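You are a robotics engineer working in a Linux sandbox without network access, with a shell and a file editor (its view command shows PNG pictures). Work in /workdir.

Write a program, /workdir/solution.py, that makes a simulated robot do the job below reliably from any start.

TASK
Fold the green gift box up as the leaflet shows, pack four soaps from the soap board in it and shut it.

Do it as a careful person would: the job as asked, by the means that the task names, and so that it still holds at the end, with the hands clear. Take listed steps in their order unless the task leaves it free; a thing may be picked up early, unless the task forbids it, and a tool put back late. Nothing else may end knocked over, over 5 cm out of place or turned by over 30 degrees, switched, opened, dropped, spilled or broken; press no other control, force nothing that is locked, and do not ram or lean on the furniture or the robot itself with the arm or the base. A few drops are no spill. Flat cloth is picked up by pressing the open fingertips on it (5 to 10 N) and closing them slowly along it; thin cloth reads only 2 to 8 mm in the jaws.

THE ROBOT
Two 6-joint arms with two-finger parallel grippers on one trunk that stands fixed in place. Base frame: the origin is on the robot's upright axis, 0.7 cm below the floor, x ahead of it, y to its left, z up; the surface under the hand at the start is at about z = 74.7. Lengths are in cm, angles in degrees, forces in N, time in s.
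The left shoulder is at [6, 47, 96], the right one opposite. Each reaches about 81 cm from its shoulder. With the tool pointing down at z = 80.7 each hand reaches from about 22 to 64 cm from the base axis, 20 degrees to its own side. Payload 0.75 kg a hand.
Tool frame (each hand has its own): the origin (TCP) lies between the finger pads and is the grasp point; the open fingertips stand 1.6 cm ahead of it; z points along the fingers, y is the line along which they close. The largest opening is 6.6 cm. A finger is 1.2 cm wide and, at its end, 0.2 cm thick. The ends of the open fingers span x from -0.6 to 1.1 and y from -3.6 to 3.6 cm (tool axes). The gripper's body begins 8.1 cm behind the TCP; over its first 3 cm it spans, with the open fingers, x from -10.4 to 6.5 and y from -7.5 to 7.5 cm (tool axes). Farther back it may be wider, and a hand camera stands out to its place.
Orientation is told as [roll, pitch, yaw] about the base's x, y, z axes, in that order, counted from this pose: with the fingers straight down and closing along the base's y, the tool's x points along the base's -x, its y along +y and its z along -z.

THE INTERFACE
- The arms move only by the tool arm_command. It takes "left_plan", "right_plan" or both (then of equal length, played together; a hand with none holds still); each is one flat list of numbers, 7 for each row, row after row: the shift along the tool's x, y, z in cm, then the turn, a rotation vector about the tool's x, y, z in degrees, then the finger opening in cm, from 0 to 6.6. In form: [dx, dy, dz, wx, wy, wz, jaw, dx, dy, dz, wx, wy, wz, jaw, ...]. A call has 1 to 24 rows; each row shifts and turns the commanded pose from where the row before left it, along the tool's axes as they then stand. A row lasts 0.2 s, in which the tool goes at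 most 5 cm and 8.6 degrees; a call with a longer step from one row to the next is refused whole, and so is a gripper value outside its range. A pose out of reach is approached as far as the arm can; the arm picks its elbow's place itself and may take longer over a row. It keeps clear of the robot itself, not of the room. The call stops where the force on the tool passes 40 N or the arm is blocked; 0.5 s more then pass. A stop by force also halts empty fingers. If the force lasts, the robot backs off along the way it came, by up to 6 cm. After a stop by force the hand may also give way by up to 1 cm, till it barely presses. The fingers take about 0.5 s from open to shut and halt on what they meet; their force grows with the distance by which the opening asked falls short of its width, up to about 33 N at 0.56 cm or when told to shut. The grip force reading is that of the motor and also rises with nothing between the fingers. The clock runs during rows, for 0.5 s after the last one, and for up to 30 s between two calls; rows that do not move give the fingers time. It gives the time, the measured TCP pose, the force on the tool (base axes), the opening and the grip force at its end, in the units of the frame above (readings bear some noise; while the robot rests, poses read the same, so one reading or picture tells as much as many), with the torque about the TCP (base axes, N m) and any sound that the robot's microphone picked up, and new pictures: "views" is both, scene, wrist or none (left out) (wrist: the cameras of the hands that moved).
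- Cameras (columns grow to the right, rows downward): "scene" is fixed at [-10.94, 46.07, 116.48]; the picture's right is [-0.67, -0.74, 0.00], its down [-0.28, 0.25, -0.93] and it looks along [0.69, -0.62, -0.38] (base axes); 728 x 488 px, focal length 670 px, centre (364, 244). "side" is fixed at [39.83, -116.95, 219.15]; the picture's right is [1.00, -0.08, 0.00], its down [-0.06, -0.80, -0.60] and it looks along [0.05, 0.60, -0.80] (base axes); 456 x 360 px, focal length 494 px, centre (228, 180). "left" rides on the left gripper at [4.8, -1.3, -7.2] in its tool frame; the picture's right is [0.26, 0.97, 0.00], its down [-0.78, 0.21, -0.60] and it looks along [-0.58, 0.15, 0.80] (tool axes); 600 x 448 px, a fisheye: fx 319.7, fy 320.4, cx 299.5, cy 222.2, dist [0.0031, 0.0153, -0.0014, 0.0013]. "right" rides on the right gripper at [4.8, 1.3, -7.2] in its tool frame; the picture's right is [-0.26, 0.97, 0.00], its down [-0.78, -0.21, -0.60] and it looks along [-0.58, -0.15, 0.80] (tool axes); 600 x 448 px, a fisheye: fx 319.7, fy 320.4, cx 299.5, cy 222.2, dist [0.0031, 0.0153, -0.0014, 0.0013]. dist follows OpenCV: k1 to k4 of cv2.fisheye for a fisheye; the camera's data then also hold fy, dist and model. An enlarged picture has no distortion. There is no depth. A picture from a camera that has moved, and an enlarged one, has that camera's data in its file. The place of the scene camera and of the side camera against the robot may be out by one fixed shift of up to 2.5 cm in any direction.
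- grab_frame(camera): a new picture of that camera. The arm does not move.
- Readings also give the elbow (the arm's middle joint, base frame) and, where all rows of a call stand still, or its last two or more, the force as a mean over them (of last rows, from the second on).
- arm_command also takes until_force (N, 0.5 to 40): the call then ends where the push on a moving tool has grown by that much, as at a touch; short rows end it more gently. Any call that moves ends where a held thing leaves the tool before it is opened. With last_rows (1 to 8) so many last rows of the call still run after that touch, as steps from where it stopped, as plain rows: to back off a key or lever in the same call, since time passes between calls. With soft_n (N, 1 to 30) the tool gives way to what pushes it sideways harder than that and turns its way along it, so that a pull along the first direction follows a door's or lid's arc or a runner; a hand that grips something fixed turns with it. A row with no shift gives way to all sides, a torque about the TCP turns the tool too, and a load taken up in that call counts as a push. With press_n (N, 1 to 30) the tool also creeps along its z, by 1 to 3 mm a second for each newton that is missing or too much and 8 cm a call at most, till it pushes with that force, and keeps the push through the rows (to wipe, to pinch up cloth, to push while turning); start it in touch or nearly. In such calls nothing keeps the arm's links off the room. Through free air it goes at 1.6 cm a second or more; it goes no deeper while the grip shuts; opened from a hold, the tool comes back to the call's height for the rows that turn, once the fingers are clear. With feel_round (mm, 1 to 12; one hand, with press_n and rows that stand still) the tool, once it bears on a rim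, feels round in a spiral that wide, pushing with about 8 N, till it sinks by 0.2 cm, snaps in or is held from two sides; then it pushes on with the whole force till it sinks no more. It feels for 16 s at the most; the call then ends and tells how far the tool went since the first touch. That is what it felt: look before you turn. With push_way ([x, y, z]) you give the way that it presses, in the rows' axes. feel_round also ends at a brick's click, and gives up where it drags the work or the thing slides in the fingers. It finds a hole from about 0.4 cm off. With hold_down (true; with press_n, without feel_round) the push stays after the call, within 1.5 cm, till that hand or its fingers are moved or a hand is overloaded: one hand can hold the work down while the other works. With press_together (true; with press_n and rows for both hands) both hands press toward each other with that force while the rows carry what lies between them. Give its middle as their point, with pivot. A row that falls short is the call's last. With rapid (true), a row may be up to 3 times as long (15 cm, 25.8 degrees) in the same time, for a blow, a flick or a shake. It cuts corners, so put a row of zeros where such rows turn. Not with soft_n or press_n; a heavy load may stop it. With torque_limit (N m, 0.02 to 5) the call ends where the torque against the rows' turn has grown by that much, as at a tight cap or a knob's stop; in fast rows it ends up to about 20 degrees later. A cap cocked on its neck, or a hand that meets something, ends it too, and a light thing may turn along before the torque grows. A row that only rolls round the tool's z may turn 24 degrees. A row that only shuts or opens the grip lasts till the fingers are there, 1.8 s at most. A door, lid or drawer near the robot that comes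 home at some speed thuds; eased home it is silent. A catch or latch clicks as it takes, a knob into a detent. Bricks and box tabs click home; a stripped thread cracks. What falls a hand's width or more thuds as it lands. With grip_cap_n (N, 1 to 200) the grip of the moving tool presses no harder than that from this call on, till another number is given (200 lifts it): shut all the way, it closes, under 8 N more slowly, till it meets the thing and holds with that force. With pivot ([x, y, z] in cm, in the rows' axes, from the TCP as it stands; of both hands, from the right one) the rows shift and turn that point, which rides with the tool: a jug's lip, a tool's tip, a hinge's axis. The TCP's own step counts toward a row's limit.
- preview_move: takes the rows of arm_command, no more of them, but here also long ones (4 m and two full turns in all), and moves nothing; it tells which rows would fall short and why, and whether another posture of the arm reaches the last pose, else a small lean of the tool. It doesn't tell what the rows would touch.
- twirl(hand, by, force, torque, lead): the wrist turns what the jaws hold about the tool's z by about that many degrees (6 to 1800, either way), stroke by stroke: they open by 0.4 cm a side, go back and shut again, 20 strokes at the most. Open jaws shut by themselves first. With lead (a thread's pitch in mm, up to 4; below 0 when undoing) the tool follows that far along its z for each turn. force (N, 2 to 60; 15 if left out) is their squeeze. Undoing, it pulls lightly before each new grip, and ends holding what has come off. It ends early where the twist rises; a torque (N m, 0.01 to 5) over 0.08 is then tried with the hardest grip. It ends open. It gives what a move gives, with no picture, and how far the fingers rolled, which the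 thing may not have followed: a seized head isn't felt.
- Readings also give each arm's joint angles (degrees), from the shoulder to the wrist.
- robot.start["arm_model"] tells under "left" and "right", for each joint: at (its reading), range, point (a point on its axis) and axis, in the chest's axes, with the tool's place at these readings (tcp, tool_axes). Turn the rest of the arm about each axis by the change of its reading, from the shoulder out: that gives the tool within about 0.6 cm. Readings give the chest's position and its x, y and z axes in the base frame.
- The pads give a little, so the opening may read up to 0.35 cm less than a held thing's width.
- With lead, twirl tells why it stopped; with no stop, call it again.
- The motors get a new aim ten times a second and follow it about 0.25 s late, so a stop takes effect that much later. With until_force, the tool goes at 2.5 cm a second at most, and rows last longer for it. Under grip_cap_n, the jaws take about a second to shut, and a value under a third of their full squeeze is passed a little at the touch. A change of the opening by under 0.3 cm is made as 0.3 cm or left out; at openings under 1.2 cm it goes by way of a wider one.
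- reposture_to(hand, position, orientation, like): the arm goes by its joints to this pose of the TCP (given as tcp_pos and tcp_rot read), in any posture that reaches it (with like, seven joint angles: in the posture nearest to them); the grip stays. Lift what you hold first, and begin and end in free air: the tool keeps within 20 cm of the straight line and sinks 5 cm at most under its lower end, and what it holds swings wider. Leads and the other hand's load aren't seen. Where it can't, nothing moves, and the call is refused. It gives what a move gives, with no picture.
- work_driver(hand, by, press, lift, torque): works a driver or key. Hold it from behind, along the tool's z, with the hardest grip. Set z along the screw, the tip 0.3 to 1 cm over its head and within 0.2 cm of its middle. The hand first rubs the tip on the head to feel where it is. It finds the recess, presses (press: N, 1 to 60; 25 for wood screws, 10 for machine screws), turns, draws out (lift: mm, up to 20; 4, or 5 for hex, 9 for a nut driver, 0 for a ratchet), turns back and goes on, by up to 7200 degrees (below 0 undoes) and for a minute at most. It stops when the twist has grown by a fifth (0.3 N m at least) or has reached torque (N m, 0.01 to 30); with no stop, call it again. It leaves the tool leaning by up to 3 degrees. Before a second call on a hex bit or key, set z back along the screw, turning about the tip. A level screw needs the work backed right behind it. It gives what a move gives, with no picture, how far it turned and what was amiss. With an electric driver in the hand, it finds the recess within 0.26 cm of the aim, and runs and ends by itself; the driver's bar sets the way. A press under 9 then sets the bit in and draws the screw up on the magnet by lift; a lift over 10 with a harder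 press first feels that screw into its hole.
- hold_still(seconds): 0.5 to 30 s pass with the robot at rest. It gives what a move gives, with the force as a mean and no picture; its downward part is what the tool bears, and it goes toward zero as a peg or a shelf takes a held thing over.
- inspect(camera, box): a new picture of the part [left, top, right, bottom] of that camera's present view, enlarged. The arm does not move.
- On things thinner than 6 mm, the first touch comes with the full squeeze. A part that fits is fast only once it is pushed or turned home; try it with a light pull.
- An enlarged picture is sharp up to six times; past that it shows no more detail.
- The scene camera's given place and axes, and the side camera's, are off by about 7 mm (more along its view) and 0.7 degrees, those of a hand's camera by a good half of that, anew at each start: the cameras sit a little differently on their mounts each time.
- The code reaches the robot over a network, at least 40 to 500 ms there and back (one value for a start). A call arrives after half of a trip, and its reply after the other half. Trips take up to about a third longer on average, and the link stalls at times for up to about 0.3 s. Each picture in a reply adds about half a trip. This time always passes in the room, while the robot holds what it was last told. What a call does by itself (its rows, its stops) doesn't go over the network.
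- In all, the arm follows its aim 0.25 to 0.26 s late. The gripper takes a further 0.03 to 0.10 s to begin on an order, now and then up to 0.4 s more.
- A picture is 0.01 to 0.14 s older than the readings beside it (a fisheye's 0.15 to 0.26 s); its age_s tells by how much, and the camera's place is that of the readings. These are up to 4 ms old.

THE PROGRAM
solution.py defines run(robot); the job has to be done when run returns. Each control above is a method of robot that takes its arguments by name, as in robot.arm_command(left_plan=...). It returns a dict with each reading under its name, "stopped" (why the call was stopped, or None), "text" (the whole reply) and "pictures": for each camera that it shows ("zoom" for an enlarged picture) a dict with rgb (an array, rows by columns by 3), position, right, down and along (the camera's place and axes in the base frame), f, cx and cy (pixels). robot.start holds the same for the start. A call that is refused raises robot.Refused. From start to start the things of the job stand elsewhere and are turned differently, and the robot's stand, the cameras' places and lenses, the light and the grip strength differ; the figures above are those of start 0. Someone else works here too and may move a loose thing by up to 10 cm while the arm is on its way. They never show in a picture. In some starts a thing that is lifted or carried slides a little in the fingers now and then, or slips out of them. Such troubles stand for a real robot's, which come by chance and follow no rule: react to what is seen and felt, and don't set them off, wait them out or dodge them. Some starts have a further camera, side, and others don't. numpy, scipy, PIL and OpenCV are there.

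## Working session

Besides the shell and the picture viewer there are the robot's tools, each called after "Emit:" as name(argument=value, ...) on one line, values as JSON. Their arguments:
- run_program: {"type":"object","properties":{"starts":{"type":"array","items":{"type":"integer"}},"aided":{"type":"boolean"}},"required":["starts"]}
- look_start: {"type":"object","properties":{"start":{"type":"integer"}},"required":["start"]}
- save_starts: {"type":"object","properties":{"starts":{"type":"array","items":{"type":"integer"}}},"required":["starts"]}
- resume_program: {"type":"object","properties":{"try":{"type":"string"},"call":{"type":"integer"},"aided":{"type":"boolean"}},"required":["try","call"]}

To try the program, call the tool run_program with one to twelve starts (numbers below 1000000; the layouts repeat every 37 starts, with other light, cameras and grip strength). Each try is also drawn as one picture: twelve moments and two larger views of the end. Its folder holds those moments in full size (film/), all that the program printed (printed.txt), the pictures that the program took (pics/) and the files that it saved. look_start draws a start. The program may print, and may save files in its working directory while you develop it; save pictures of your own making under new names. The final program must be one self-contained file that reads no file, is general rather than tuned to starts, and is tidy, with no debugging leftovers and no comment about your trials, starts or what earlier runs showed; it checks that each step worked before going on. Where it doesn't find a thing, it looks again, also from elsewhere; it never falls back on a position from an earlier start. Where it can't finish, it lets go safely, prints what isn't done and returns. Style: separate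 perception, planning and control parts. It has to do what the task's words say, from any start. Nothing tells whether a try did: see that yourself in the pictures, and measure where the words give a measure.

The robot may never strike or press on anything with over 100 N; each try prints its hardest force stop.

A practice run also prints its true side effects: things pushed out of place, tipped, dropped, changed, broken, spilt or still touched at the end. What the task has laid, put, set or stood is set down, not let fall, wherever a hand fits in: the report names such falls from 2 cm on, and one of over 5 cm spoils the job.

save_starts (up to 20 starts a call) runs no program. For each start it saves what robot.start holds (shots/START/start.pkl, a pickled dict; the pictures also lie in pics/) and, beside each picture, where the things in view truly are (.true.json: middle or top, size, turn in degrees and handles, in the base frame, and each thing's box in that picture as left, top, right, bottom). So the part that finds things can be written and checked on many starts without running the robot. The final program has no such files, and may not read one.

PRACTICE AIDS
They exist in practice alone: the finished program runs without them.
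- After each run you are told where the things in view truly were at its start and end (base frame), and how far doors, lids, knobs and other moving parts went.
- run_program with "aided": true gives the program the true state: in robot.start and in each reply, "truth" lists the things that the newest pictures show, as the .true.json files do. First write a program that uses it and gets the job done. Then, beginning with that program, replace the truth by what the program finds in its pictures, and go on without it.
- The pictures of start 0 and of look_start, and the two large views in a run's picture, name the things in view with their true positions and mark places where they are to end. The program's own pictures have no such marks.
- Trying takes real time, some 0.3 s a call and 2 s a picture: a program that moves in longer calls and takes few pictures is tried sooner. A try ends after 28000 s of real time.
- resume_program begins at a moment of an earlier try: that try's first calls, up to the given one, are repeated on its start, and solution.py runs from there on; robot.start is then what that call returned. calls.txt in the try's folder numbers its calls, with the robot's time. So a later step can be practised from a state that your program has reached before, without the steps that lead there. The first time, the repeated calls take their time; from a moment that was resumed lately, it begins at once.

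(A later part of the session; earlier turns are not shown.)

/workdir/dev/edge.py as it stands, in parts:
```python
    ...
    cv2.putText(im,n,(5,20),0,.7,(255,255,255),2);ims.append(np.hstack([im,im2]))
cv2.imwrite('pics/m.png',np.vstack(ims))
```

```bash
cd /workdir && cat src/47_planner.py
```

```text
# ======================================================================================
# Planning: which strokes, where the box has to lie for them, and the ways in between
# ======================================================================================

AMPLE = 1.8
FLIPS = [1, -1]
COSTS = {"lean": 1 / 90, "ease": 1 / 50, "along": 1 / 40}
FLOOR_CORNERS = np.array(list(product((-7, 7), (-6, 6), (0,))))


class Part:
    """One hand's share of a step: a stroke, with the values that its options may take."""

    def __init__(self, hand, stroke, box, later=(), fingers=True, **options):
        options = {key: value if isinstance(value, list) else [value] for key, value in options.items()}
        box = box.placed(np.eye(4))
        card = np.vstack([box.folded(folds).surface(1.2) for folds in ({}, *later)]) if later is not None else None
        self.hand, self.stroke, self.fingers = hand, stroke, fingers
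        self.choices = [dict(zip(options, values)) for values in product(*options.values())]
        self.keys, self.holds, self.limits, self.merits = [], [], [], []
        for choice in self.choices:
            phases = stroke(box, **choice)
            keys = self._thinned([way for phase in phases for way in phase.ways])
            self.keys.append(keys)
            self.holds.append(phases[1 if len(phases) < 4 else 2].ways[-1])
            self.limits.append(9.0 if card is None else 3 * min(hand_distance(*key[:2], card, False) for key in keys))
            self.merits.append(max(0.3, 1 - sum(abs(choice[key]) * COSTS[key] for key in choice if key in COSTS)))

    @staticmethod
    def _thinned(ways):
        keys = []
        for way in ways:
            if all(np.dot(separation(way.pose, key.pose), [1, 0.2]) > 2.5 for key in keys):
                keys.append(way)
        return keys + [min(ways, key=lambda way: way.pose[2, 3] + way.wrench[2] / 100)]

    def beside(self, holder):
        """The room between each hold of the other hand and each choice of this one."""
        skins = [hand_skin(hold) for hold in holder.holds]
        return np.array([[min(hand_distance(*key[:2], skin) for key in keys) - 1.0 for keys in self.keys]
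                         for skin in skins])

    def rate(self, room, kin, frames):
        """How well each choice would go with the box at each frame; at 0 or below it would not."""
        values = np.tile(self.limits, (len(frames), 1))
        for value, keys in zip(values.T, self.keys):
            for key in keys:
                alive = value > 0
                spare = room.spare(kin, frames[alive] @ key.pose, key.jaw, self.fingers, max(0, -key.wrench[2]))
                value[alive] = np.min([value[alive], spare, room.bearing(frames[alive], key)], 0)
            alive = np.flatnonzero(value > 0)
            rolls = kin.postures(frames[alive, None] @ np.array([key.pose for key in keys[:-1]]))[0][..., 5]
            value[alive[np.abs(np.diff(rolls)).max(-1, initial=0) > 150]] = -1
        return np.minimum(values, np.minimum(1.2 + 0.2 * values, AMPLE)) * self.merits


class Plan:
    """Parts that follow one another; if they go together, each hand keeps its last hold while the other one moves.

    bare is a spot by the box round which the table had best be free.
    """

    def __init__(self, *parts, supported=True, together=True, bare=None):
        self.parts, self.supported, self.bare, self.links = parts, supported, bare, {}
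        for i, part in enumerate(parts):
            holders = [k for k in range(i) if parts[k].hand != part.hand]
            if holders and together:
                self.links[i] = holders[-1], part.beside(parts[holders[-1]])

    def rate(self, room, kins, frames, throughout=False):
        """How well the plan would go at each frame, and the best choice for each part there."""
        values = [part.rate(room, kins[part.hand], frames) for part in self.parts]
        if throughout:
            values = [value.min(0, keepdims=True) for value in values]
        for i, (holder, gaps) in reversed(self.links.items()):
            follow = np.array([np.minimum(values[i], gap).max(1) for gap in gaps]).T
            values[holder] = np.minimum(values[holder], follow + 0.01 * values[holder] * (follow > 0))
        picks = []
        for i, value in enumerate(values):
            holder, gaps = self.links.get(i, (None, None))
            picks.append((value if gaps is None else np.minimum(value, gaps[picks[holder]])).argmax(1))
        total = np.min([value.max(1) for i, value in enumerate(values) if i not in self.links], 0)
        if self.supported:
            total = np.minimum(total, room.support(apply_each(frames, FLOOR_CORNERS)).min(1))
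        if self.bare:
            spots = apply_each(frames, np.array([self.bare]))[:, 0]
            total = total * np.interp(np.minimum(room.clearance(spots), room.support(spots)), [4, 6], [0.25, 1])
        return total, np.array(picks).T


Move = namedtuple("Move", "hand stroke choice")
Carry = namedtuple("Carry", "hand place choice")


def either_way(*frames):
    return [frame @ flat_pose(0, 0, yaw) for frame in frames for yaw in (0, 180)]


class Planner:
    def __init__(self, room, kins):
        self.room, self.kins = room, kins
        self.random = np.random.default_rng(0)

    def choose(self, plans, frames):
        """The value and the moves of the plan that goes best with the box at a frame, or at all of several."""
        frames = np.reshape(frames, (-1, 4, 4))
        rated = [(*plan.rate(self.room, self.kins, frames, throughout=True), plan) for plan in plans]
        value, picks, plan = max(rated, key=lambda entry: entry[0].min())
        return value.min(), [Move(part.hand, part.stroke, part.choices[k]) for part, k in zip(plan.parts, picks[0])]

    def slide_room(self, box, frames):
        """The room that the box has at each of these frames."""
        outline = np.unique(np.round(box.placed(np.eye(4)).outlines(3) * 2), axis=0) / 2
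        clearance = np.min([self.room.clearance(apply_each(frames, few)).min(-1) for few in np.array_split(outline, 8)], 0)
        return np.minimum(clearance, self.room.support(apply_each(frames, np.array([[0, -3, 0]])))[..., 0] - 4)

    def leeway(self, box, frames):
        """The room to ask of these frames at most: a box that touches something has to come away from it at once."""
        travel = length(apply_each(frames, FLOOR_CORNERS) - apply(box.frame, FLOOR_CORNERS)).max(-1)
        return self.slide_room(box, box.frame[None])[0] + 0.5 * np.maximum(0, travel - 2.6)

    def stations(self, plans, box):
        """The best places for the box to be slid to, unturned if that will do: their values and the ways there."""
        straight = self._station(plans, box, np.zeros(1))
        if straight[0] > 1.05:
            return [straight]
        turned = self._station(plans, box, np.arange(-100, 101, 5.0))
        return [turned, straight] if turned[0] > straight[0] + 0.3 else [straight, turned]

    def _station(self, plans, box, turns):
        ranges = np.arange(-24, 25, 1.5), np.arange(-36, 37, 2.0), turns
        frames = np.tile(np.eye(4), (*map(len, ranges), 1, 1))
        frames[..., :3, :3] = [turn(EZ * yaw) @ box.frame[:3, :3] for yaw in turns]
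        frames[..., :3, 3] = box.frame[:3, 3] + np.stack(np.meshgrid(*ranges[:2], [0], indexing="ij"), -1)
        here = tuple(len(r) // 2 for r in ranges)
        room = self.slide_room(box, frames)
        toll = np.where(room >= np.minimum(0.4, self.leeway(box, frames)), 1 + 3 * np.clip(2 - room, 0, 3), np.inf)
        effort = np.full(toll.shape, np.inf)
        effort[here] = 0
        lengths = length(np.moveaxis(np.indices((3, 3, 3)) - 1, 0, -1))
        for _ in range(45):
            effort = np.minimum(effort, ndimage.grey_erosion(effort, structure=1 - lengths, mode="nearest") + toll)
        cells = np.argwhere(np.isfinite(effort) & (room > 0) | (effort == 0))
        cells = cells[np.argsort(effort[tuple(cells.T)], kind="stable")]
        best = 0, 0, here
        for few in np.array_split(cells, len(cells) // 1500 + 1):
            few = tuple(few.T)
            discount = 1 / (1 + effort[few] / 40)
            if AMPLE * discount[0] < best[0]:
                break
            values = np.max([plan.rate(self.room, self.kins, frames[few])[0] for plan in plans], 0)
            k = (values * discount).argmax()
            best = max(best, (values[k] * discount[k], values[k], tuple(axis[k] for axis in few)))
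        path = [best[2]]
        while path[-1] != here:
            around = np.clip(np.argwhere(lengths > 0) - 1 + path[-1], 0, np.subtract(toll.shape, 1))
            costs = effort[tuple(around.T)] + lengths[lengths > 0] + 99 * (around == path[-1]).all(1)
            path.append(tuple(around[costs.argmin()]))
        return best[1], [frames[cell] for cell in path[::-1]]

    def leg(self, box, path, drags):
        """The longest straight start of a path along which one of the drags can take the box: its moves and frames."""
        least, drags = np.clip(self.slide_room(box, np.array(path[1:])).min(), 0.4, 1), list(drags)
        for end in path[:0:-1]:
            frames = np.array([blend(path[0], end, t) for t in np.linspace(0, 1, 13)])
            if end is not path[1] and (self.slide_room(box, frames) < np.minimum(least, self.leeway(box, frames))).any():
                continue
            for plan, most_turn in drags:
                if separation(path[0], end)[1] < most_turn:
                    value, moves = self.choose([plan], frames)
                    if value > 0.3:
                        return moves, frames
        return None, None

    def grasps(self, hand, soap, frames, things, margins=0.0, from_first=False, **more):
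        """How well each grasp would go on a soap lying at each of the frames, and the grasps."""
        part = Part(hand, grasp, soap, None, False, flip=FLIPS, lean=[0, -12, 12, -24, 24, -36, 36, -48, 48], **more)
        values = part.rate(self.room, self.kins[hand], np.array(frames))
        if from_first:
            values = np.minimum(values, values[0])
        for i, k in np.argwhere(values > 0):
            near = hand_distance(frames[i] @ part.holds[k].pose, soap.size[1], things) - np.resize(margins, len(frames))[i]
            values[i, k] *= np.interp(near, [-0.7, 0, 1.5], [0, 0.7, 1])
        return values, part.choices

    def relay_spots(self, box, soaps, vacated):
        """Frames at which a soap can be put down: on the bare table, or where another one has lain."""
        spots = np.array(list(product(range(24, 60, 2), range(-36, 26, 2), [self.room.table])))
        taken = np.vstack([box.surface(1.5), *[soap.corners() for soap in soaps]])
        free = np.minimum(self.room.clearance(spots), length(spots[:, None, :2] - taken[:, :2]).min(1) - 1)
        spots = spots[np.minimum(free, self.room.support(spots)) > 5]
        return [flat_pose(*spot[:2], yaw, spot[2]) for spot in spots for yaw in range(0, 360, 30)] + either_way(*vacated)

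    def carries(self, soap, slot, box, others, vacated):
        """The carries that take a soap to its slot: one by the right hand, if need be after one that brings it nearer."""
        things = np.vstack([box.surface(1.2), *[other.corners() for other in others]])
        places, spots = either_way(box.frame @ shift(*slot, CARD / 2)), [soap.frame] + self.relay_spots(box, others, vacated)
        setting, choices = self.grasps("right", soap, places, things)
        margins = 2.0 * (np.arange(len(spots)) > 0)
        packing = np.minimum(self.grasps("right", soap, spots, things, margins)[0][:, None], setting).reshape(len(spots), -1)

        def pack_from(k):
            place, choice = divmod(packing[k].argmax(), len(choices))
            return Carry("right", places[place], choices[choice])

        options = [(0, []), (2 * packing[0].max(), [pack_from(0)])]
        for more, hand in product(({}, {"skew": [-20, 20]}, {"skew": [-22, 22], "cant": [-11, 11]}), ("left", "right")):
            fetching, fetches = self.grasps(hand, soap, spots, things, margins, True, **more)
            fetching = np.minimum(fetching, fetching[0]).clip(0)
            values = np.minimum(fetching.max(1), packing.max(1)) + 0.1 * fetching.max(1) * packing.max(1)
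            k = values.argmax()
            options.append((values[k], [Carry(hand, spots[k], fetches[fetching[k].argmax()]), pack_from(k)]))
            if values[k] > 0.5:
                break
        return max(options, key=lambda option: option[0])[1]

    def route(self, hand, start, goal, things):
        """Waypoints through free air from one waypoint to another, clear of the room and of these points."""
        kin, jaw = self.kins[hand], max(start.jaw, goal.jaw)

        def room_at(poses):
            near = min(hand_distance(T, opening, things) for T in poses for opening in {start.jaw, goal.jaw})
            return min(near - 0.5, self.room.spare(kin, np.array(poses), jaw).min() + 1)

        def above(T, height):
            q = kin.solve(shift(z=max(0, self.room.table + height - T[2, 3])) @ T)
            return np.maximum(q, [-360, -360, min(kin.crook + 22, kin.solve(T)[2]), -360, -360, -360])

        wanted, routes = min(2.5, room_at([start.pose, goal.pose]) - 0.3), []
        for height in (0, 12, 17, 23, 30, 36):
            a, b = above(start.pose, height), above(goal.pose, height)
            shares = np.linspace(0, 1, int(max(np.abs(b - a).max() / 7, separation(start.pose, goal.pose)[0] / 3)) + 2)
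            poses = [kin.forward(above(kin.forward(a + (b - a) * t), height)) for t in shares]
            climbs = [blend(A, B, t) for A, B in ((start.pose, poses[0]), (goal.pose, poses[-1])) for t in (0.3, 0.6)]
            ways = [Way(T, start.jaw + (goal.jaw - start.jaw) * t) for T, t in zip(poses, shares)]
            routes.append((room_at(poses + climbs), ways + [goal]))
            if routes[-1][0] >= wanted:
                break
        return max(routes, key=lambda entry: entry[0])[1]

    def vantages(self, hand, mount, things, targets, distances, height, count, steepness=0.5):
        """Poses, as unlike as may be, from which a hand's camera looks at one of the targets."""
        kin, poses, draw = self.kins[hand], [], self.random.uniform
        for _ in range(1500):
            R = leaning([*self.random.normal(size=2), 0], draw(0, 55)) @ turn(EZ * draw(-180, 180)) @ DOWN
            sight = R @ mount[:3, 2]
            place = self.random.choice(targets) - sight * draw(*distances) - R @ mount[:3, 3]
            if sight[2] < -steepness and place[2] > self.room.table + height:
                poses.append(pose(R, place))
        poses = np.reshape(poses, (-1, 4, 4))
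        q = kin.postures(poses)[0]
        good = (self.room.spare(kin, poses, WIDE) > 3) & (np.abs(q[:, 3]) < 60) & (np.abs(q[:, 5]) < 130)
        good[good] = [hand_distance(T, WIDE, things) > 3 for T in poses[good]]
        poses, q = poses[good], q[good] * [2, 2, 1, 1, 1, 0.5]
        picks = [0] if len(q) else []
        while 0 < len(picks) < min(count, len(q)):
            picks.append(length(q[:, None] - q[picks]).min(1).argmax())
        return [poses[k] for k in sorted(picks, key=lambda k: q[k, 5])]
```

```bash
cd /workdir && cat src/35_table.py src/40_room.py
```

```text
# ======================================================================================
# Perception: the table and what stands on it
# ======================================================================================

MAP_CORNER, MAP_SHAPE = np.array([0, -95, 0]), (96, 181, 36)
LEAFLET, LEAFLET_SLOPE = np.array([19.3, 42.0, 26.5]), 1.9


def tint(rgb):
    """Red and blue against green, which shade does not change."""
    return np.log((rgb[..., [0, 2]] + 2) / (rgb[..., [1]] + 2))


def off_blank(points):
    """How far points in the box's frame lie outside the flat blank."""
    return np.min([panel.outside(points) for panel in PANELS.values()], 0)


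def balance_colours(views, blank):
    """Set each camera's gains so that table and card lie alike on either side of the test for green."""
    def samples(camera, points):
        rgb = np.vstack([view.colours(view.project(apply(blank.frame, points))) for view in views if view.camera is camera])
        return rgb[~is_dark(rgb)]

    grid = np.array(list(product(range(-20, 21), range(-39, 25), (0,))))
    for camera in {view.camera for view in views}:
        wood, card = samples(camera, grid[np.abs(off_blank(grid) - 3) < 1]), samples(camera, grid[off_blank(grid) < -1])
        divide = np.median(tint(card)[:, 0]) + 0.3 if len(card) else np.inf
        wood = wood[tint(wood)[:, 0] > divide]
        if min(len(wood), len(card)) >= 30:
            red, blue = np.exp([-0.2, -0.25] - (np.median(tint(wood), 0) + np.median(tint(card), 0)) / 2)
            camera.gain *= np.float32([red, 1, blue])
            camera.wood = np.median(wood / wood[:, [1]], 0) * np.median(wood[:, 1]) * [red, 1, blue]


def shows_wood(view):
    image, wood = cv2.GaussianBlur(view.image, (0, 0), 1.0), view.camera.wood
    mask = (length((tint(image) - tint(wood)) / [0.09, 0.13]) < 1) & (image[..., 1] > 0.38 * wood[1])
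    return cv2.morphologyEx(mask.astype(np.uint8), cv2.MORPH_OPEN, np.ones((7, 7), np.uint8)) > 0


def carve(views, masks, points):
    """How many views show their mask through each point."""
    count = np.zeros(points.shape[:-1], int)
    for view, mask in zip(views, masks):
        pixels = view.project(points)
        columns, rows = np.moveaxis(np.clip(np.round(pixels), 0, view.size - 1).astype(int), -1, 0)
        count += mask[rows, columns] & view.shows(pixels)
    return count


def with_leaflet(heights, bareness):
    """The heights with the leaflet's slope put in. It is the one tall thing; being hollow, it is found by its foot."""
    foot = [(x, y, 0) for x in (1, 2, 4, 7) for y in range(-20, 21, 2)]
    around = [(x, y, 0) for x in (-1, -2, -4) for y in range(-22, 23, 2)] + list(product(range(7), (-23, -22, 22, 23), (0,)))
    votes = np.pad(np.stack([-bareness, bareness], -1), ((25, 25), (25, 25), (0, 0)))
    cell, yaw, score = best_match(votes, 25, np.array(foot + around), [0] * len(foot) + [1] * len(around), range(-80, 81, 2))
    if score < 0.45:
        return heights
    cells = np.stack([*np.indices(heights.shape), 0 * heights], -1)
    depth, aside, _ = np.moveaxis(apply(inverse(flat_pose(*cell, yaw)), cells), -1, 0)
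    slope = np.clip(LEAFLET_SLOPE * (depth + 0.8), 0, LEAFLET[2] + 1)
    return np.where((depth > -1.5) & (np.abs(aside) < LEAFLET[1] / 2 + 1), slope, np.minimum(heights, 9))


def hull_of(mask):
    corners = cv2.convexHull(np.argwhere(ndimage.binary_opening(mask, iterations=2))[:, ::-1].astype(np.int32))
    return cv2.fillConvexPoly(np.zeros(mask.shape, np.uint8), corners, 1) > 0


def map_table(views, blank):
    """Maps, in cells of 1 cm, of where the table is and of how high things may stand on it.

    Seen from outside, the table's wooden edge passes for more table; near the rim, nearly all views have to agree.
    """
    cells = np.moveaxis(np.indices((*MAP_SHAPE[:2], 28)), 0, -1) + MAP_CORNER + EZ * (blank.frame[2, 3] - CARD / 2)
    woods = [shows_wood(view) for view in views]
    grounds = [wood | ndimage.binary_dilation(silhouette(view, blank) & is_green(view.image), iterations=4)
               for view, wood in zip(views, woods)]
    clear = carve(views, grounds, cells)
    covered = carve(views, [~ground & ~is_dark(view.image) for view, ground in zip(views, grounds)], cells[:, :, 0])
    free = clear > (covered[..., None] > 1)
    patches, _ = ndimage.label(ndimage.binary_opening(free[..., 0], iterations=2))
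    bare = (patches == np.bincount(patches[patches > 0]).argmax()) & (carve(views, woods, cells[:, :, 0]) > 1)
    top = hull_of(bare)
    support = hull_of(bare & (clear[..., 0] > 6 * covered) | (ndimage.distance_transform_edt(top) > 4))
    in_sight = ndimage.binary_erosion(top, iterations=2) & (cells[:, :, 0, 0] > 20)
    heights = np.where(free.any(-1), free.argmax(-1), free.shape[-1]) * in_sight
    heights = with_leaflet(heights, top * (clear[..., 0] - covered) / (clear[..., 0] + covered + 0.5))
    return support, heights * (off_blank(apply(inverse(blank.frame), cells[:, :, 0])) > 0.8)


# ======================================================================================
# Planning: room for the hands
# ======================================================================================

WIDE, TIP = 6.6, 1.6
TRUNK_X, TRUNK_Z = 18.3, 84.3
FINGER = Solid([*product((-0.4, 0.85), (0, 0.2), (TIP,)), *product((-1.4, 1.4), (1.8,), (-1.5,)),
                *product((-2.8, 2.8), (0.7, 2.7), (-4.8,)), *product((-2, 2), (0.7, 2.7), (-7.4,))])
HOUSING = [Solid([*product((-1.7, 1.7), (-7.6, 7.6), (-7.3,)), *product((-3, 3), (-7.6, 7.6), (-9.7,))]),
           Solid(product((3.8, 6.5), (-2.6, 2.6), (-6.9, -9.7))),
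           Solid(product((-4, 2.5), (-3.8, 3.8), (-9.7, -22))),
           Solid((x, y, z) for y in (-2.1, 2.1) for x, z in ((-10.4, -9.5), (-11.6, -11.8), (-7.3, -13.7), (-4, -11)))]
PLATFORM = np.array(list(product((15, 12, 9, 6), range(-66, 67, 2), (80,))), float)
HOUSING_POINTS = np.vstack([solid.corners for solid in HOUSING])


def hand_points(jaws):
    """The corners of the gripper at these openings, in the tool's frame; the fingers come first."""
    one = FINGER.corners + np.asarray(jaws)[..., None, None] * EY / 2
    housing = np.broadcast_to(HOUSING_POINTS, (*np.shape(jaws), *HOUSING_POINTS.shape))
    return np.concatenate([one, one * [1, -1, 1], housing], -2)


def hand_distance(T, jaw, points, fingers=True):
    """How near the gripper comes to any of the points."""
    local = apply(inverse(T), points)
    local = local[length(local - [0, 0, -9]) < 19]
    near = [solid.distance(local).min(initial=5) for solid in HOUSING]
    if fingers:
        local[:, 1] = np.abs(local[:, 1]) - jaw / 2
        near.append(FINGER.distance(local).min(initial=5))
    return min(near)


def finger_corners(jaw):
    return [(FINGER.corners + EY * jaw / 2) * [1, s, 1] for s in (-1, 1)]


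def hand_skin(way):
    """Points all over the gripper at a waypoint."""
    pieces = [solid.corners for solid in HOUSING] + finger_corners(way.jaw)
    points = np.vstack([(c[:, None] * share + c * (1 - share)).reshape(-1, 3) for c in pieces for share in (0.25, 0.5)])
    return apply(way.pose, np.unique(np.round(points), axis=0))


def thickened(points, radius):
    return (points[:, None] + radius * np.vstack([np.eye(3), -np.eye(3)])).reshape(-1, 3)


Way = namedtuple("Way", "pose jaw wrench", defaults=[np.zeros(6)])
Phase = namedtuple("Phase", "ways step grip touching pause", defaults=[2.5, None, True, 0])


def touch(R, point, finger=0, jaw=0.0, force=(0, 0, 0), squeeze=0.0):
    """The waypoint that puts a fingertip (0: the middle between the two) on a point."""
    lever = R @ [0.25, finger * jaw / 2, TIP]
    return Way(pose(R, point - lever), max(0.0, jaw - squeeze), np.r_[force, np.cross(lever, force)])


def moved(T, way):
    return Way(T @ way.pose, way.jaw, (way.wrench.reshape(2, 3) @ T[:3, :3].T).ravel())


def placed_phases(T, phases):
    return [phase._replace(ways=[moved(T, way) for way in phase.ways]) for phase in phases]


def between(a, b, t):
    return Way(blend(a.pose, b.pose, t), a.jaw + (b.jaw - a.jaw) * t, a.wrench + (b.wrench - a.wrench) * t)


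def raised(way, height):
    return Way(shift(z=height) @ way.pose, way.jaw)


def pushing(way, force):
    return way._replace(wrench=way.wrench + np.r_[force, 0, 0, 0])


def withdrawn(way, distance):
    return Way(way.pose @ shift(z=-distance), way.jaw)


def upright(closing):
    """The tool pointing down, with its fingers closing along a level direction."""
    return np.c_[np.cross(closing, -EZ), closing, -EZ]


def leaning(towards, angle):
    """The turn that tips the wrist towards a level direction."""
    return turn(np.cross(EZ, unit(towards)) * angle)


def depth_within(mask):
    return np.where(mask, ndimage.distance_transform_edt(mask) - 0.5, 0.5 - ndimage.distance_transform_edt(~mask))


class Room:
    """The table, and how far each point is from the things on it and from the robot's trunk."""

    def __init__(self, table, top, heights):
        self.table, self.corner = table, MAP_CORNER + EZ * table
        x, y, z = np.indices(MAP_SHAPE) + self.corner[:, None, None, None]
        trunk = (x < TRUNK_X) & (z > table + 2.5) & (z < TRUNK_Z) | (np.hypot(x - 6, np.abs(y) - 47) < 11)
        self.distances = depth_within(~trunk & (z - table > heights[..., None] - 0.5))
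        self.depths = depth_within(top)

    def _cells(self, points):
        return tuple(np.moveaxis(np.clip(points - self.corner + 0.5, 0, np.subtract(MAP_SHAPE, 1)).astype(int), -1, 0))

    def clearance(self, points):
        return self.distances[self._cells(points)]

    def support(self, points):
        """How far points lie inside the table's edge."""
        return self.depths[self._cells(points)[:2]]

    def bearing(self, frames, way):
        """How safely the table takes a waypoint's push, at each frame; a push on overhanging card would tip it off."""
        force, torque = way.wrench.reshape(2, 3)
        if force[2] >= 0:
            return np.full(len(frames), 9.0)
        spot = way.pose[:3, 3] + np.cross(force, torque) / (force @ force)
        return self.support(apply_each(frames, spot[None]))[:, 0] - 2.5

    def spare(self, kin, poses, jaw, fingers=True, push=0.0):
        """The room that an arm has at each pose, in cm; below 0 it cannot be there.

        A push is made by aiming deeper, and that aim has to be clear of the trunk as well.
        """
        q, reach = kin.postures(poses)
        joints = np.minimum(q - kin.limits[:, 0], kin.limits[:, 1] - q).min(-1)
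        room = np.min([reach - 0.8, (joints - 6) / 4, (q[:, 4] - 12) / 4], 0)
        reached = room > -1
        points = apply_each(poses[reached], hand_points(jaw))
        housing, tips = points[:, -len(HOUSING_POINTS):], points[:, [0, len(FINGER.corners)]]
        footing = np.where(tips[..., 2] < self.table + 0.7, self.support(tips) + 1, 9)
        trunk = np.maximum(housing[..., 0] - TRUNK_X - 0.05 * push, housing[..., 2] - TRUNK_Z - 0.3 * push)
        room[reached] = np.minimum(room[reached], trunk.min(-1) if push else 9)
        room[reached] = np.min([room[reached], footing.min(-1), 4 * (housing[..., 2].min(-1) - self.table - 0.5),
                                self.clearance(points if fingers else housing).min(-1) - 0.3], 0)
        return room
```

```bash
cd /workdir && ls runs/102_start109/film runs/102_start109/pics | head -40; ls runs/102_start109/pics | wc -l; ls runs/102_start109/pics | grep side.png | tr '\n' ' '; cat runs/102_start109/printed.txt | head
```

```text
runs/102_start109/film:
00_0s.png
01_536s.png
02_1052s.png
03_1216s.png
04_1364s.png
05_1475s.png
06_1608s.png
07_1714s.png
08_2019s.png
09_2128s.png
10_2237s.png
11_2311s.png

runs/102_start109/pics:
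000_left.json
000_left.png
000_right.json
000_right.png
000_scene.json
000_scene.png
000_side.json
000_side.png
005_left.json
005_left.png
007_left.json
007_left.png
010_left.json
010_left.png
012_left.json
012_left.png
015_left.json
015_left.png
016_scene.json
016_scene.png
017_side.json
017_side.png
021_right.json
021_right.png
023_right.json
852
000_side.png 017_side.png 032_side.png 035_side.png 072_side.png 076_side.png 088_side.png 092_side.png 1012_side.png 1031_side.png 1044_side.png 1047_side.png 104_side.png 1066_side.png 1069_side.png 1080_side.png 1088_side.png 108_side.png 1097_side.png 1107_side.png 1135_side.png 120_side.png 126_side.png 138_side.png 142_side.png 152_side.png 157_side.png 169_side.png 173_side.png 186_side.png 192_side.png 206_side.png 210_side.png 221_side.png 225_side.png 236_side.png 240_side.png 252_side.png 256_side.png 267_side.png 271_side.png 282_side.png 288_side.png 297_side.png 303_side.png 310_side.png 321_side.png 327_side.png 333_side.png 344_side.png 350_side.png 358_side.png 370_side.png 378_side.png 386_side.png 391_side.png 397_side.png 408_side.png 414_side.png 421_side.png 432_side.png 438_side.png 449_side.png 453_side.png 464_side.png 468_side.png 479_side.png 483_side.png 491_side.png 495_side.png 503_side.png 509_side.png 516_side.png 523_side.png 552_side.png 558_side.png 569_side.png 573_side.png 584_side.png 588_side.png 599_side.png 603_side.png 613_side.png 617_side.png 628_side.png 632_side.png 643_side.png 647_side.png 659_side.png 663_side.png 674_side.png 678_side.png 687_side.png 691_side.png 702_side.png 706_side.png 717_side.png 722_side.png 734_side.png 739_side.png 747_side.png 753_side.png 762_side.png 766_side.png 773_side.png 784_side.png 790_side.png 803_side.png 809_side.png 821_side.png 838_side.png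 851_side.png 854_side.png 872_side.png 875_side.png 884_side.png 912_side.png 947_side.png 981_side.png 
```

```bash
cd /workdir && cat > /tmp/sheet.py <<'P'
import cv2,sys,glob,numpy as np
d=sys.argv[1];cam=sys.argv[2];a,b,n=map(int,sys.argv[3:6]);box=list(map(int,sys.argv[6:10]));sc=float(sys.argv[10]) if len(sys.argv)>10 else 1
fs=sorted((int(f.split('/')[-1].split('_')[0]),f) for f in glob.glob(f'{d}/pics/*_{cam}.png'))
fs=[x for x in fs if a<=x[0]<=b];fs=[fs[i] for i in sorted(set(np.linspace(0,len(fs)-1,n).round().astype(int)))]
ims=[]
for k,f in fs:
    im=cv2.imread(f)
    if box: im=im[box[1]:box[3],box[0]:box[2]]
    im=cv2.resize(im,None,fx=sc,fy=sc);cv2.putText(im,str(k),(3,15),0,.5,(0,0,255),2);ims.append(im)
w=max(1,1400//ims[0].shape[1])
while len(ims)%w: ims.append(0*ims[0])
cv2.imwrite('pics/m.png',np.vstack([np.hstack(ims[i:i+w]) for i in range(0,len(ims),w)]))
P
cp /tmp/sheet.py dev/sheet.py; python3 dev/sheet.py runs/102_start109 side 0 900 12 0 0 456 360 0.75
```

```text
(no output)
```

View /workdir/pics/m.png

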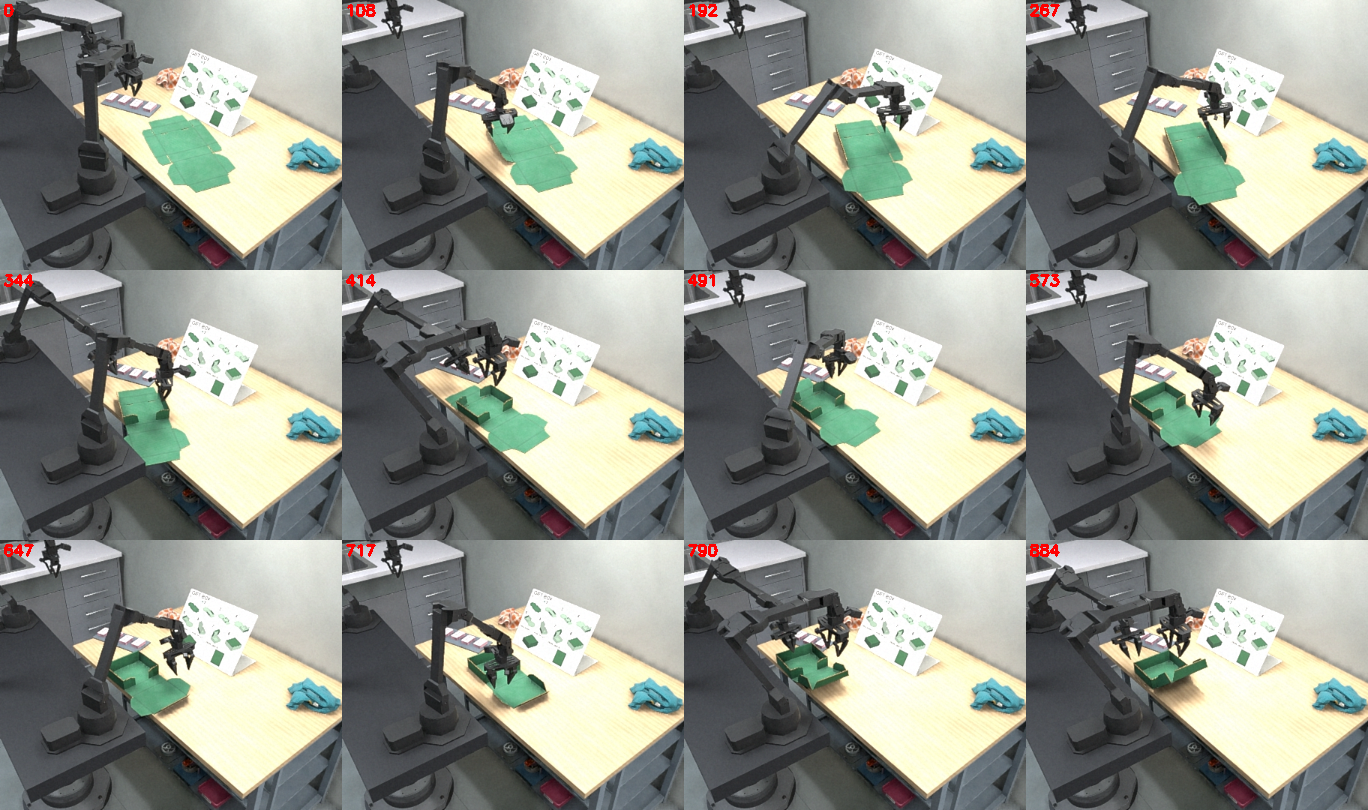

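```bash
cd /workdir && python3 dev/sheet.py runs/102_start109 side 0 880 25 110 95 250 185 2
```

```text
(no output)
```

View /workdir/pics/m.png

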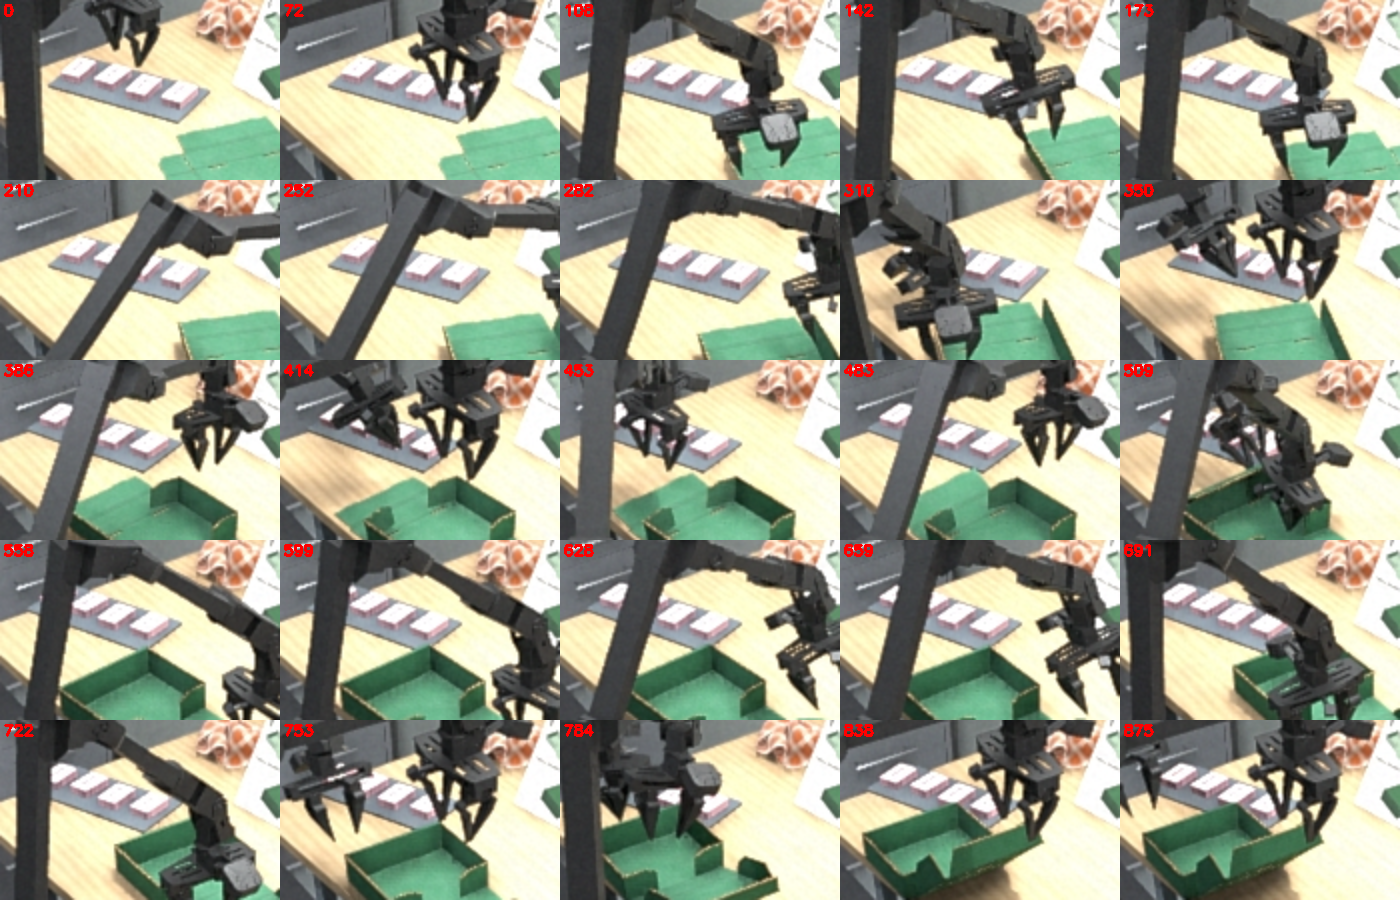

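```bash
cd /workdir && sed -n 240,330p runs/102_start109/log.txt | cut -c1-170; python3 dev/sheet.py runs/102_start109 side 321 397 12 110 95 250 215 2.4
```

```text
  297 r at [ -2.4 -24.4  31.3] e [-0.4 -0.3  0.6] F [ 0  1 -3] gap 6.6 /6.6 0.1 B=[ 39.5 -24.1 -19.9]
  298 l at [-4.9 17.   9.4] e [ 0.1 -0.   0.2] F [-8  5  1] gap 0.0 /0.0 22.0 B=[ 39.5 -24.1 -20. ]
LOOK 301 [ 39.9 -24.1 -19.9] [ 0. -0.  0.] 0s
  302 l at [-5.2 16.9  1.8] e [-0.2 -0.1  0.1] F [-6  4  3] gap 0.0 /0.0 21.7 
  303 l at [-5.2 16.9  0.4] e [-0.2 -0.1  0.1] F [ 8 -6 11] gap 0.0 /0.0 21.7 
BEGIN 303 right swing_ear {'name': ('ear', 1, -1), 'flip': 1, 'lean': 0}
  304 r at [ 10.  -11.4  11. ] e [-0.2 -0.1  0.1] F [-4 -3  1] gap 4.01 /4.0 0.0 
LOOK 307 [ 39.9 -24.1 -19.9] [ 0.  -0.   0.1] 0s
  308 r at [  9.9 -11.4   2.9] e [ 0.  -0.1 -0.1] F [3 1 3] gap 4.01 /4.0 0.0 
  309 r at [  9.7 -11.5   2.6] e [-0.2 -0.2 -0.4] F [1 1 5] gap 0.2 /0.0 27.8 s+=87 e+-=1
  310 r at [ 7.9 -4.8  2.8] e [-0.2 -0.  -0.2] F [-7 -4  1] gap 0.27 /0.0 15.8 in=1 fr=-1 s+=84 e+-=148 B=[ 39.4 -24.1 -20.5]
  312 r at [ 6.1 -7.7  2.9] e [-0.1  0.1 -0.2] F [ 6  5 -4] gap 0.2 /0.0 14.6 in=0 s+=86 e+-=92 B=[ 39.5 -24.1 -20.1]
  313 r at [ 6.1 -7.7  2.9] e [-0.1  0.  -0.2] F [ 0 -1  0] gap 2.52 /2.5 0.1 s+=84 e+-=88
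  314 r at [ 6.5 -7.9 11. ] e [-0.  -0.1 -0. ] F [ 0  0 -4] gap 2.52 /2.5 0.1 
  315 l at [-8.6 21.1  8.9] e [-0.2 -0.  -0.9] F [ 6 -4 -2] gap 0.0 /0.0 21.7 fr=0 B=[ 39.3 -24.  -20.4]
LOOK 319 [ 39.7 -24.  -20.3] [ 0.  -0.   0.1] e+-=87(88) 2s
PREPARE 319
BEGIN 319 left pin {'point': (-5, 17, 0), 'force': 12, 'lean': 32, 'heading': 130, 'spin': 0}
  320 r at [ -1.8 -24.2  31.2] e [-0.2 -0.1  0.5] F [6 3 2] gap 6.6 /6.6 0.1 B=[ 39.3 -24.  -20.5]
  321 l at [-4.9 16.9  9.1] e [ 0.1 -0.1 -0.1] F [-8  6  0] gap 0.0 /0.0 21.6 
LOOK 324 [ 39.7 -24.  -20.3] [0.  0.  0.1] 0s
  325 l at [-5.1 16.8  2. ] e [-0.1 -0.2  0.3] F [-1  2  2] gap 0.0 /0.0 22.5 
  326 l at [-5.3 17.   0.4] e [-0.3 -0.   0.2] F [-3  0 13] gap 0.0 /0.0 22.0 B=[ 39.3 -24.  -20.7]
  327 l at [-5.3 16.9  0.4] e [-0.3 -0.1  0.2] F [-1  2 11] gap 0.0 /0.0 21.7 B=[ 39.3 -24.  -20.6]
BEGIN 327 right swing_ear {'name': ('ear', 1, 1), 'flip': -1, 'lean': 0}
  328 r at [10.  11.3 10.4] e [-0.2 -0.  -0.5] F [ -6 -10   0] gap 4.15 /4.0 0.0 
  329 r at [10.  11.3 10.4] e [-0.2 -0.  -0.5] F [ -7 -10   0] gap 4.15 /4.0 0.0 
LOOK 332 [ 39.7 -24.1 -20.3] [ 0.  -0.   0.3] 0s
  333 r at [ 9.9 11.1  2.7] e [-0.1 -0.2 -0.3] F [1 1 3] gap 4.15 /4.0 0.2 
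  334 r at [ 9.8 11.1  2.4] e [-0.2 -0.2 -0.5] F [ 1 -1  2] gap 0.2 /0.0 28.2 s+=88 B=[ 39.3 -24.  -20.8]
  335 r at [6.4 7.5 2.5] e [ 0.1 -0.2 -0.6] F [ 8 10 -4] gap 0.2 /0.0 14.2 e++=92 s+=87 B=[ 38.9 -24.  -21.8]
  336 r at [7.8 5.2 2.8] e [-0.3  0.4 -0.2] F [-5  1 -1] gap 0.44 /0.0 17.4 fr=2 ba=-2 e++=141 s+=80 B=[ 38.9 -24.1 -21.7] tilt=2
  338 r at [6.5 7.5 2.8] e [ 0.2 -0.3 -0.3] F [-3 -8  2] gap 0.2 /0.0 13.5 fr=0 ba=-1 e++=92 s+=83 B=[ 38.9 -24.1 -21.9] tilt=0
  339 r at [6.5 7.5 2.8] e [ 0.2 -0.3 -0.3] F [1 0 0] gap 2.52 /2.5 0.0 ba=0 e++=83
  340 r at [ 6.5  7.8 10.5] e [-0.   0.  -0.6] F [ 0  1 -4] gap 2.52 /2.5 0.1 
  341 l at [-8.5 21.   8.9] e [-0.  -0.1 -0.8] F [ 7 -5 -2] gap 0.0 /0.0 21.9 B=[ 38.8 -23.8 -21.6]
LOOK 345 [ 39.2 -23.9 -21.5] [ 0.1 -0.  -0. ] e++=85(83) 4s
PREPARE 345
SLIDE [ 39.2 -23.9  73.8 -21.5] [ 42.2 -17.9  73.8  18.5]
BEGIN 345 right drag_wall {'name': ('side', 1), 'along': 0, 'flip': 1, 'lean': 0}
  346 l at [-34.5  61.5  30.9] e [-0.1 -0.   0.3] F [6 1 2] gap 6.6 /6.6 0.1 
  347 l at [-34.5  61.5  30.9] e [-0.1 -0.   0.3] F [6 1 1] gap 6.6 /6.6 0.0 
  348 r at [10.9 -0.1 10.8] e [-0.1 -0.1 -0.4] F [ 7  7 -2] gap 3.91 /4.0 0.1 
LOOK 351 [ 39.2 -23.9 -21.5] [ 0.  -0.1  0. ] 0s
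  352 r at [10.  -0.   3.3] e [-0.  -0.   0.1] F [2 0 3] gap 3.91 /4.0 0.0 
  353 r at [ 9.9 -0.1  3.1] e [-0.1 -0.1 -0.2] F [2 3 2] gap 0.2 /0.0 14.7 s+=84 B=[ 38.7 -23.8 -21.6]
  354 r at [9.8 7.1 3.1] e [ 0.4 -0.3 -0.1] F [ 0 -4  2] gap 0.37 /0.0 12.3 in=1 to=1 fr=2 ba=-1 B=[ 40.5 -20.7  -0.6]
  355 r at [10.2 -0.5  3.1] e [ 0.2 -0.5 -0.1] F [-3 -1  0] gap 4.05 /4.0 0.0 fr=1 ba=0 B=[ 40.6 -22.    7.1]
  356 r at [10.6 -0.3 10.6] e [-0.2 -0.3 -0.6] F [ 0  1 -4] gap 4.05 /4.0 0.0 
LOOK 359 [ 41.  -22.1   7.3] [ 0.1 -0.1  0.1] 1s
BEGIN 359 left pin {'point': (5, 17, 0), 'force': 12, 'lean': 32, 'heading': 130, 'spin': 270}
  360 r at [-14.4 -22.2  31.4] e [-0.3  0.1  0.7] F [7 0 3] gap 6.6 /6.6 0.1 
  361 l at [ 5.  17.2  9.2] e [-0.   0.2 -0.1] F [-4  7  1] gap 0.0 /0.0 22.0 
LOOK 364 [ 41.  -22.1   7.2] [ 0.1 -0.1  0.1] 0s
  365 l at [ 4.9 17.1  1.4] e [-0.1  0.1 -0.3] F [-4  7  3] gap 0.0 /0.0 21.9 
  366 l at [ 4.9 17.1  0.1] e [-0.1  0.1 -0.1] F [ 2 -4  9] gap 0.0 /0.0 22.0 in=0 to=0 fr=0
BEGIN 366 right swing_ear {'name': ('ear', -1, 1), 'flip': -1, 'lean': -15}
  367 r at [-10.2   9.4  10.6] e [ 0.1  0.2 -0.1] F [2 0 3] gap 3.91 /4.0 0.0 
LOOK 370 [ 41.  -22.1   7.4] [ 0.  -0.1  0.2] 0s
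  371 r at [-9.9 11.3  2.9] e [ 0.1  0.  -0. ] F [-4 -4  3] gap 3.91 /4.0 0.1 
  372 r at [-9.7 11.5  3. ] e [0.2 0.2 0. ] F [-3 -3  1] gap 0.24 /0.0 14.6 s-=86 e-+=2 B=[ 40.6 -22.    7.3]
  373 r at [-8.1  5.4  3.2] e [0.  0.6 0.2] F [-5 -2  5] gap 0.41 /0.0 16.8 s-=82 e-+=141 B=[ 40.5 -22.    7.1]
  375 r at [-6.4  8.   3.1] e [-0.1  0.2  0. ] F [ 3  5 -3] gap 0.24 /0.0 12.7 s-=87 e-+=93
  376 r at [-6.4  8.   3.1] e [-0.1  0.2  0. ] F [0 0 1] gap 2.52 /2.5 0.0 s-=82 e-+=84
  377 r at [-8.5  7.8 10.6] e [ 0.1  0.1 -0.1] F [ 1  1 -4] gap 2.52 /2.5 0.0 
  378 l at [ 1.6 21.2  8.7] e [-0.   0.1 -1.1] F [ 4 -8 -3] gap 0.0 /0.0 21.5 B=[ 40.4 -21.7   7.4]
LOOK 382 [ 40.8 -21.8   7.6] [ 0.1 -0.   0.1] e-+=81(84) 4s
PREPARE 382
BEGIN 382 left pin {'point': (5, 17, 0), 'force': 12, 'lean': 32, 'heading': 130, 'spin': 270}
  383 r at [-14.3 -22.6  31.2] e [-0.2  0.   0.5] F [ 1  0 -4] gap 6.56 /6.6 0.1 e+-=87
  384 l at [ 4.8 16.9  9.2] e [-0.2 -0.1 -0.1] F [-4  8  2] gap 0.0 /0.0 21.7 
LOOK 387 [ 40.8 -21.7   7.6] [ 0.  -0.   0.1] 0s
  388 l at [ 5.  17.1  1.5] e [-0.   0.1 -0.2] F [-4  7  2] gap 0.0 /0.0 21.6 
  389 l at [ 4.9 17.1  0. ] e [-0.1  0.1 -0.2] F [ 4 -7 14] gap 0.0 /0.0 21.6 
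  390 l at [ 4.9 17.1  0. ] e [-0.1  0.1 -0.2] F [ 2 -5 11] gap 0.0 /0.0 22.2 
BEGIN 390 right swing_ear {'name': ('ear', -1, 1), 'flip': -1, 'lean': -15}
  391 r at [-8.9  8.1 11. ] e [ 0.1  0.1 -0.1] F [1 1 2] gap 4.15 /4.0 0.1 
LOOK 394 [ 40.8 -21.7   7.6] [ 0.1 -0.   0.1] 0s
  395 r at [-6.5  8.5  3.3] e [ 0.2  0.1 -0.1] F [-4 -3  4] gap 4.15 /4.0 0.1 
  396 r at [-6.4  8.6  3.3] e [ 0.3  0.2 -0.1] F [-2 -1  2] gap 0.2 /0.0 14.4 e-+=81
  397 r at [-8.1  4.8  3.1] e [0.1 0.1 0.1] F [-6 -6  4] gap 0.34 /0.0 15.0 fr=1 ba=-1 e-+=146 B=[ 40.3 -21.7   7.4] tilt=1
  399 r at [-6.3  7.8  3.2] e [0.1 0.1 0. ] F [ 6  6 -5] gap 0.24 /0.0 13.7 s-=83 fr=0 ba=0 e-+=92 tilt=0
  400 r at [-6.3  7.8  3.3] e [0.1 0.1 0. ] F [0 1 0] gap 2.52 /2.5 0.1 s-=82 e-+=87
  401 r at [-8.9  8.  10.8] e [-0.1  0.2 -0.1] F [ 3  2 -4] gap 2.52 /2.5 0.1 
  402 l at [ 1.6 21.2  8.7] e [ 0.   0.1 -1. ] F [ 3 -7 -2] gap 0.0 /0.0 21.6 B=[ 40.3 -21.4   7.4]
LOOK 406 [ 40.6 -21.5   7.6] [ 0.  -0.   0.1] e-+=85(87) 4s
STEP 4 406 - [] real 1656
STEP 5 406 - [] real 1656
STEP 6 406 - [] real 1656
STEP 7 406 crease the inner wall ['inner', 72, 24, 18] real 1656
PREPARE 406
```

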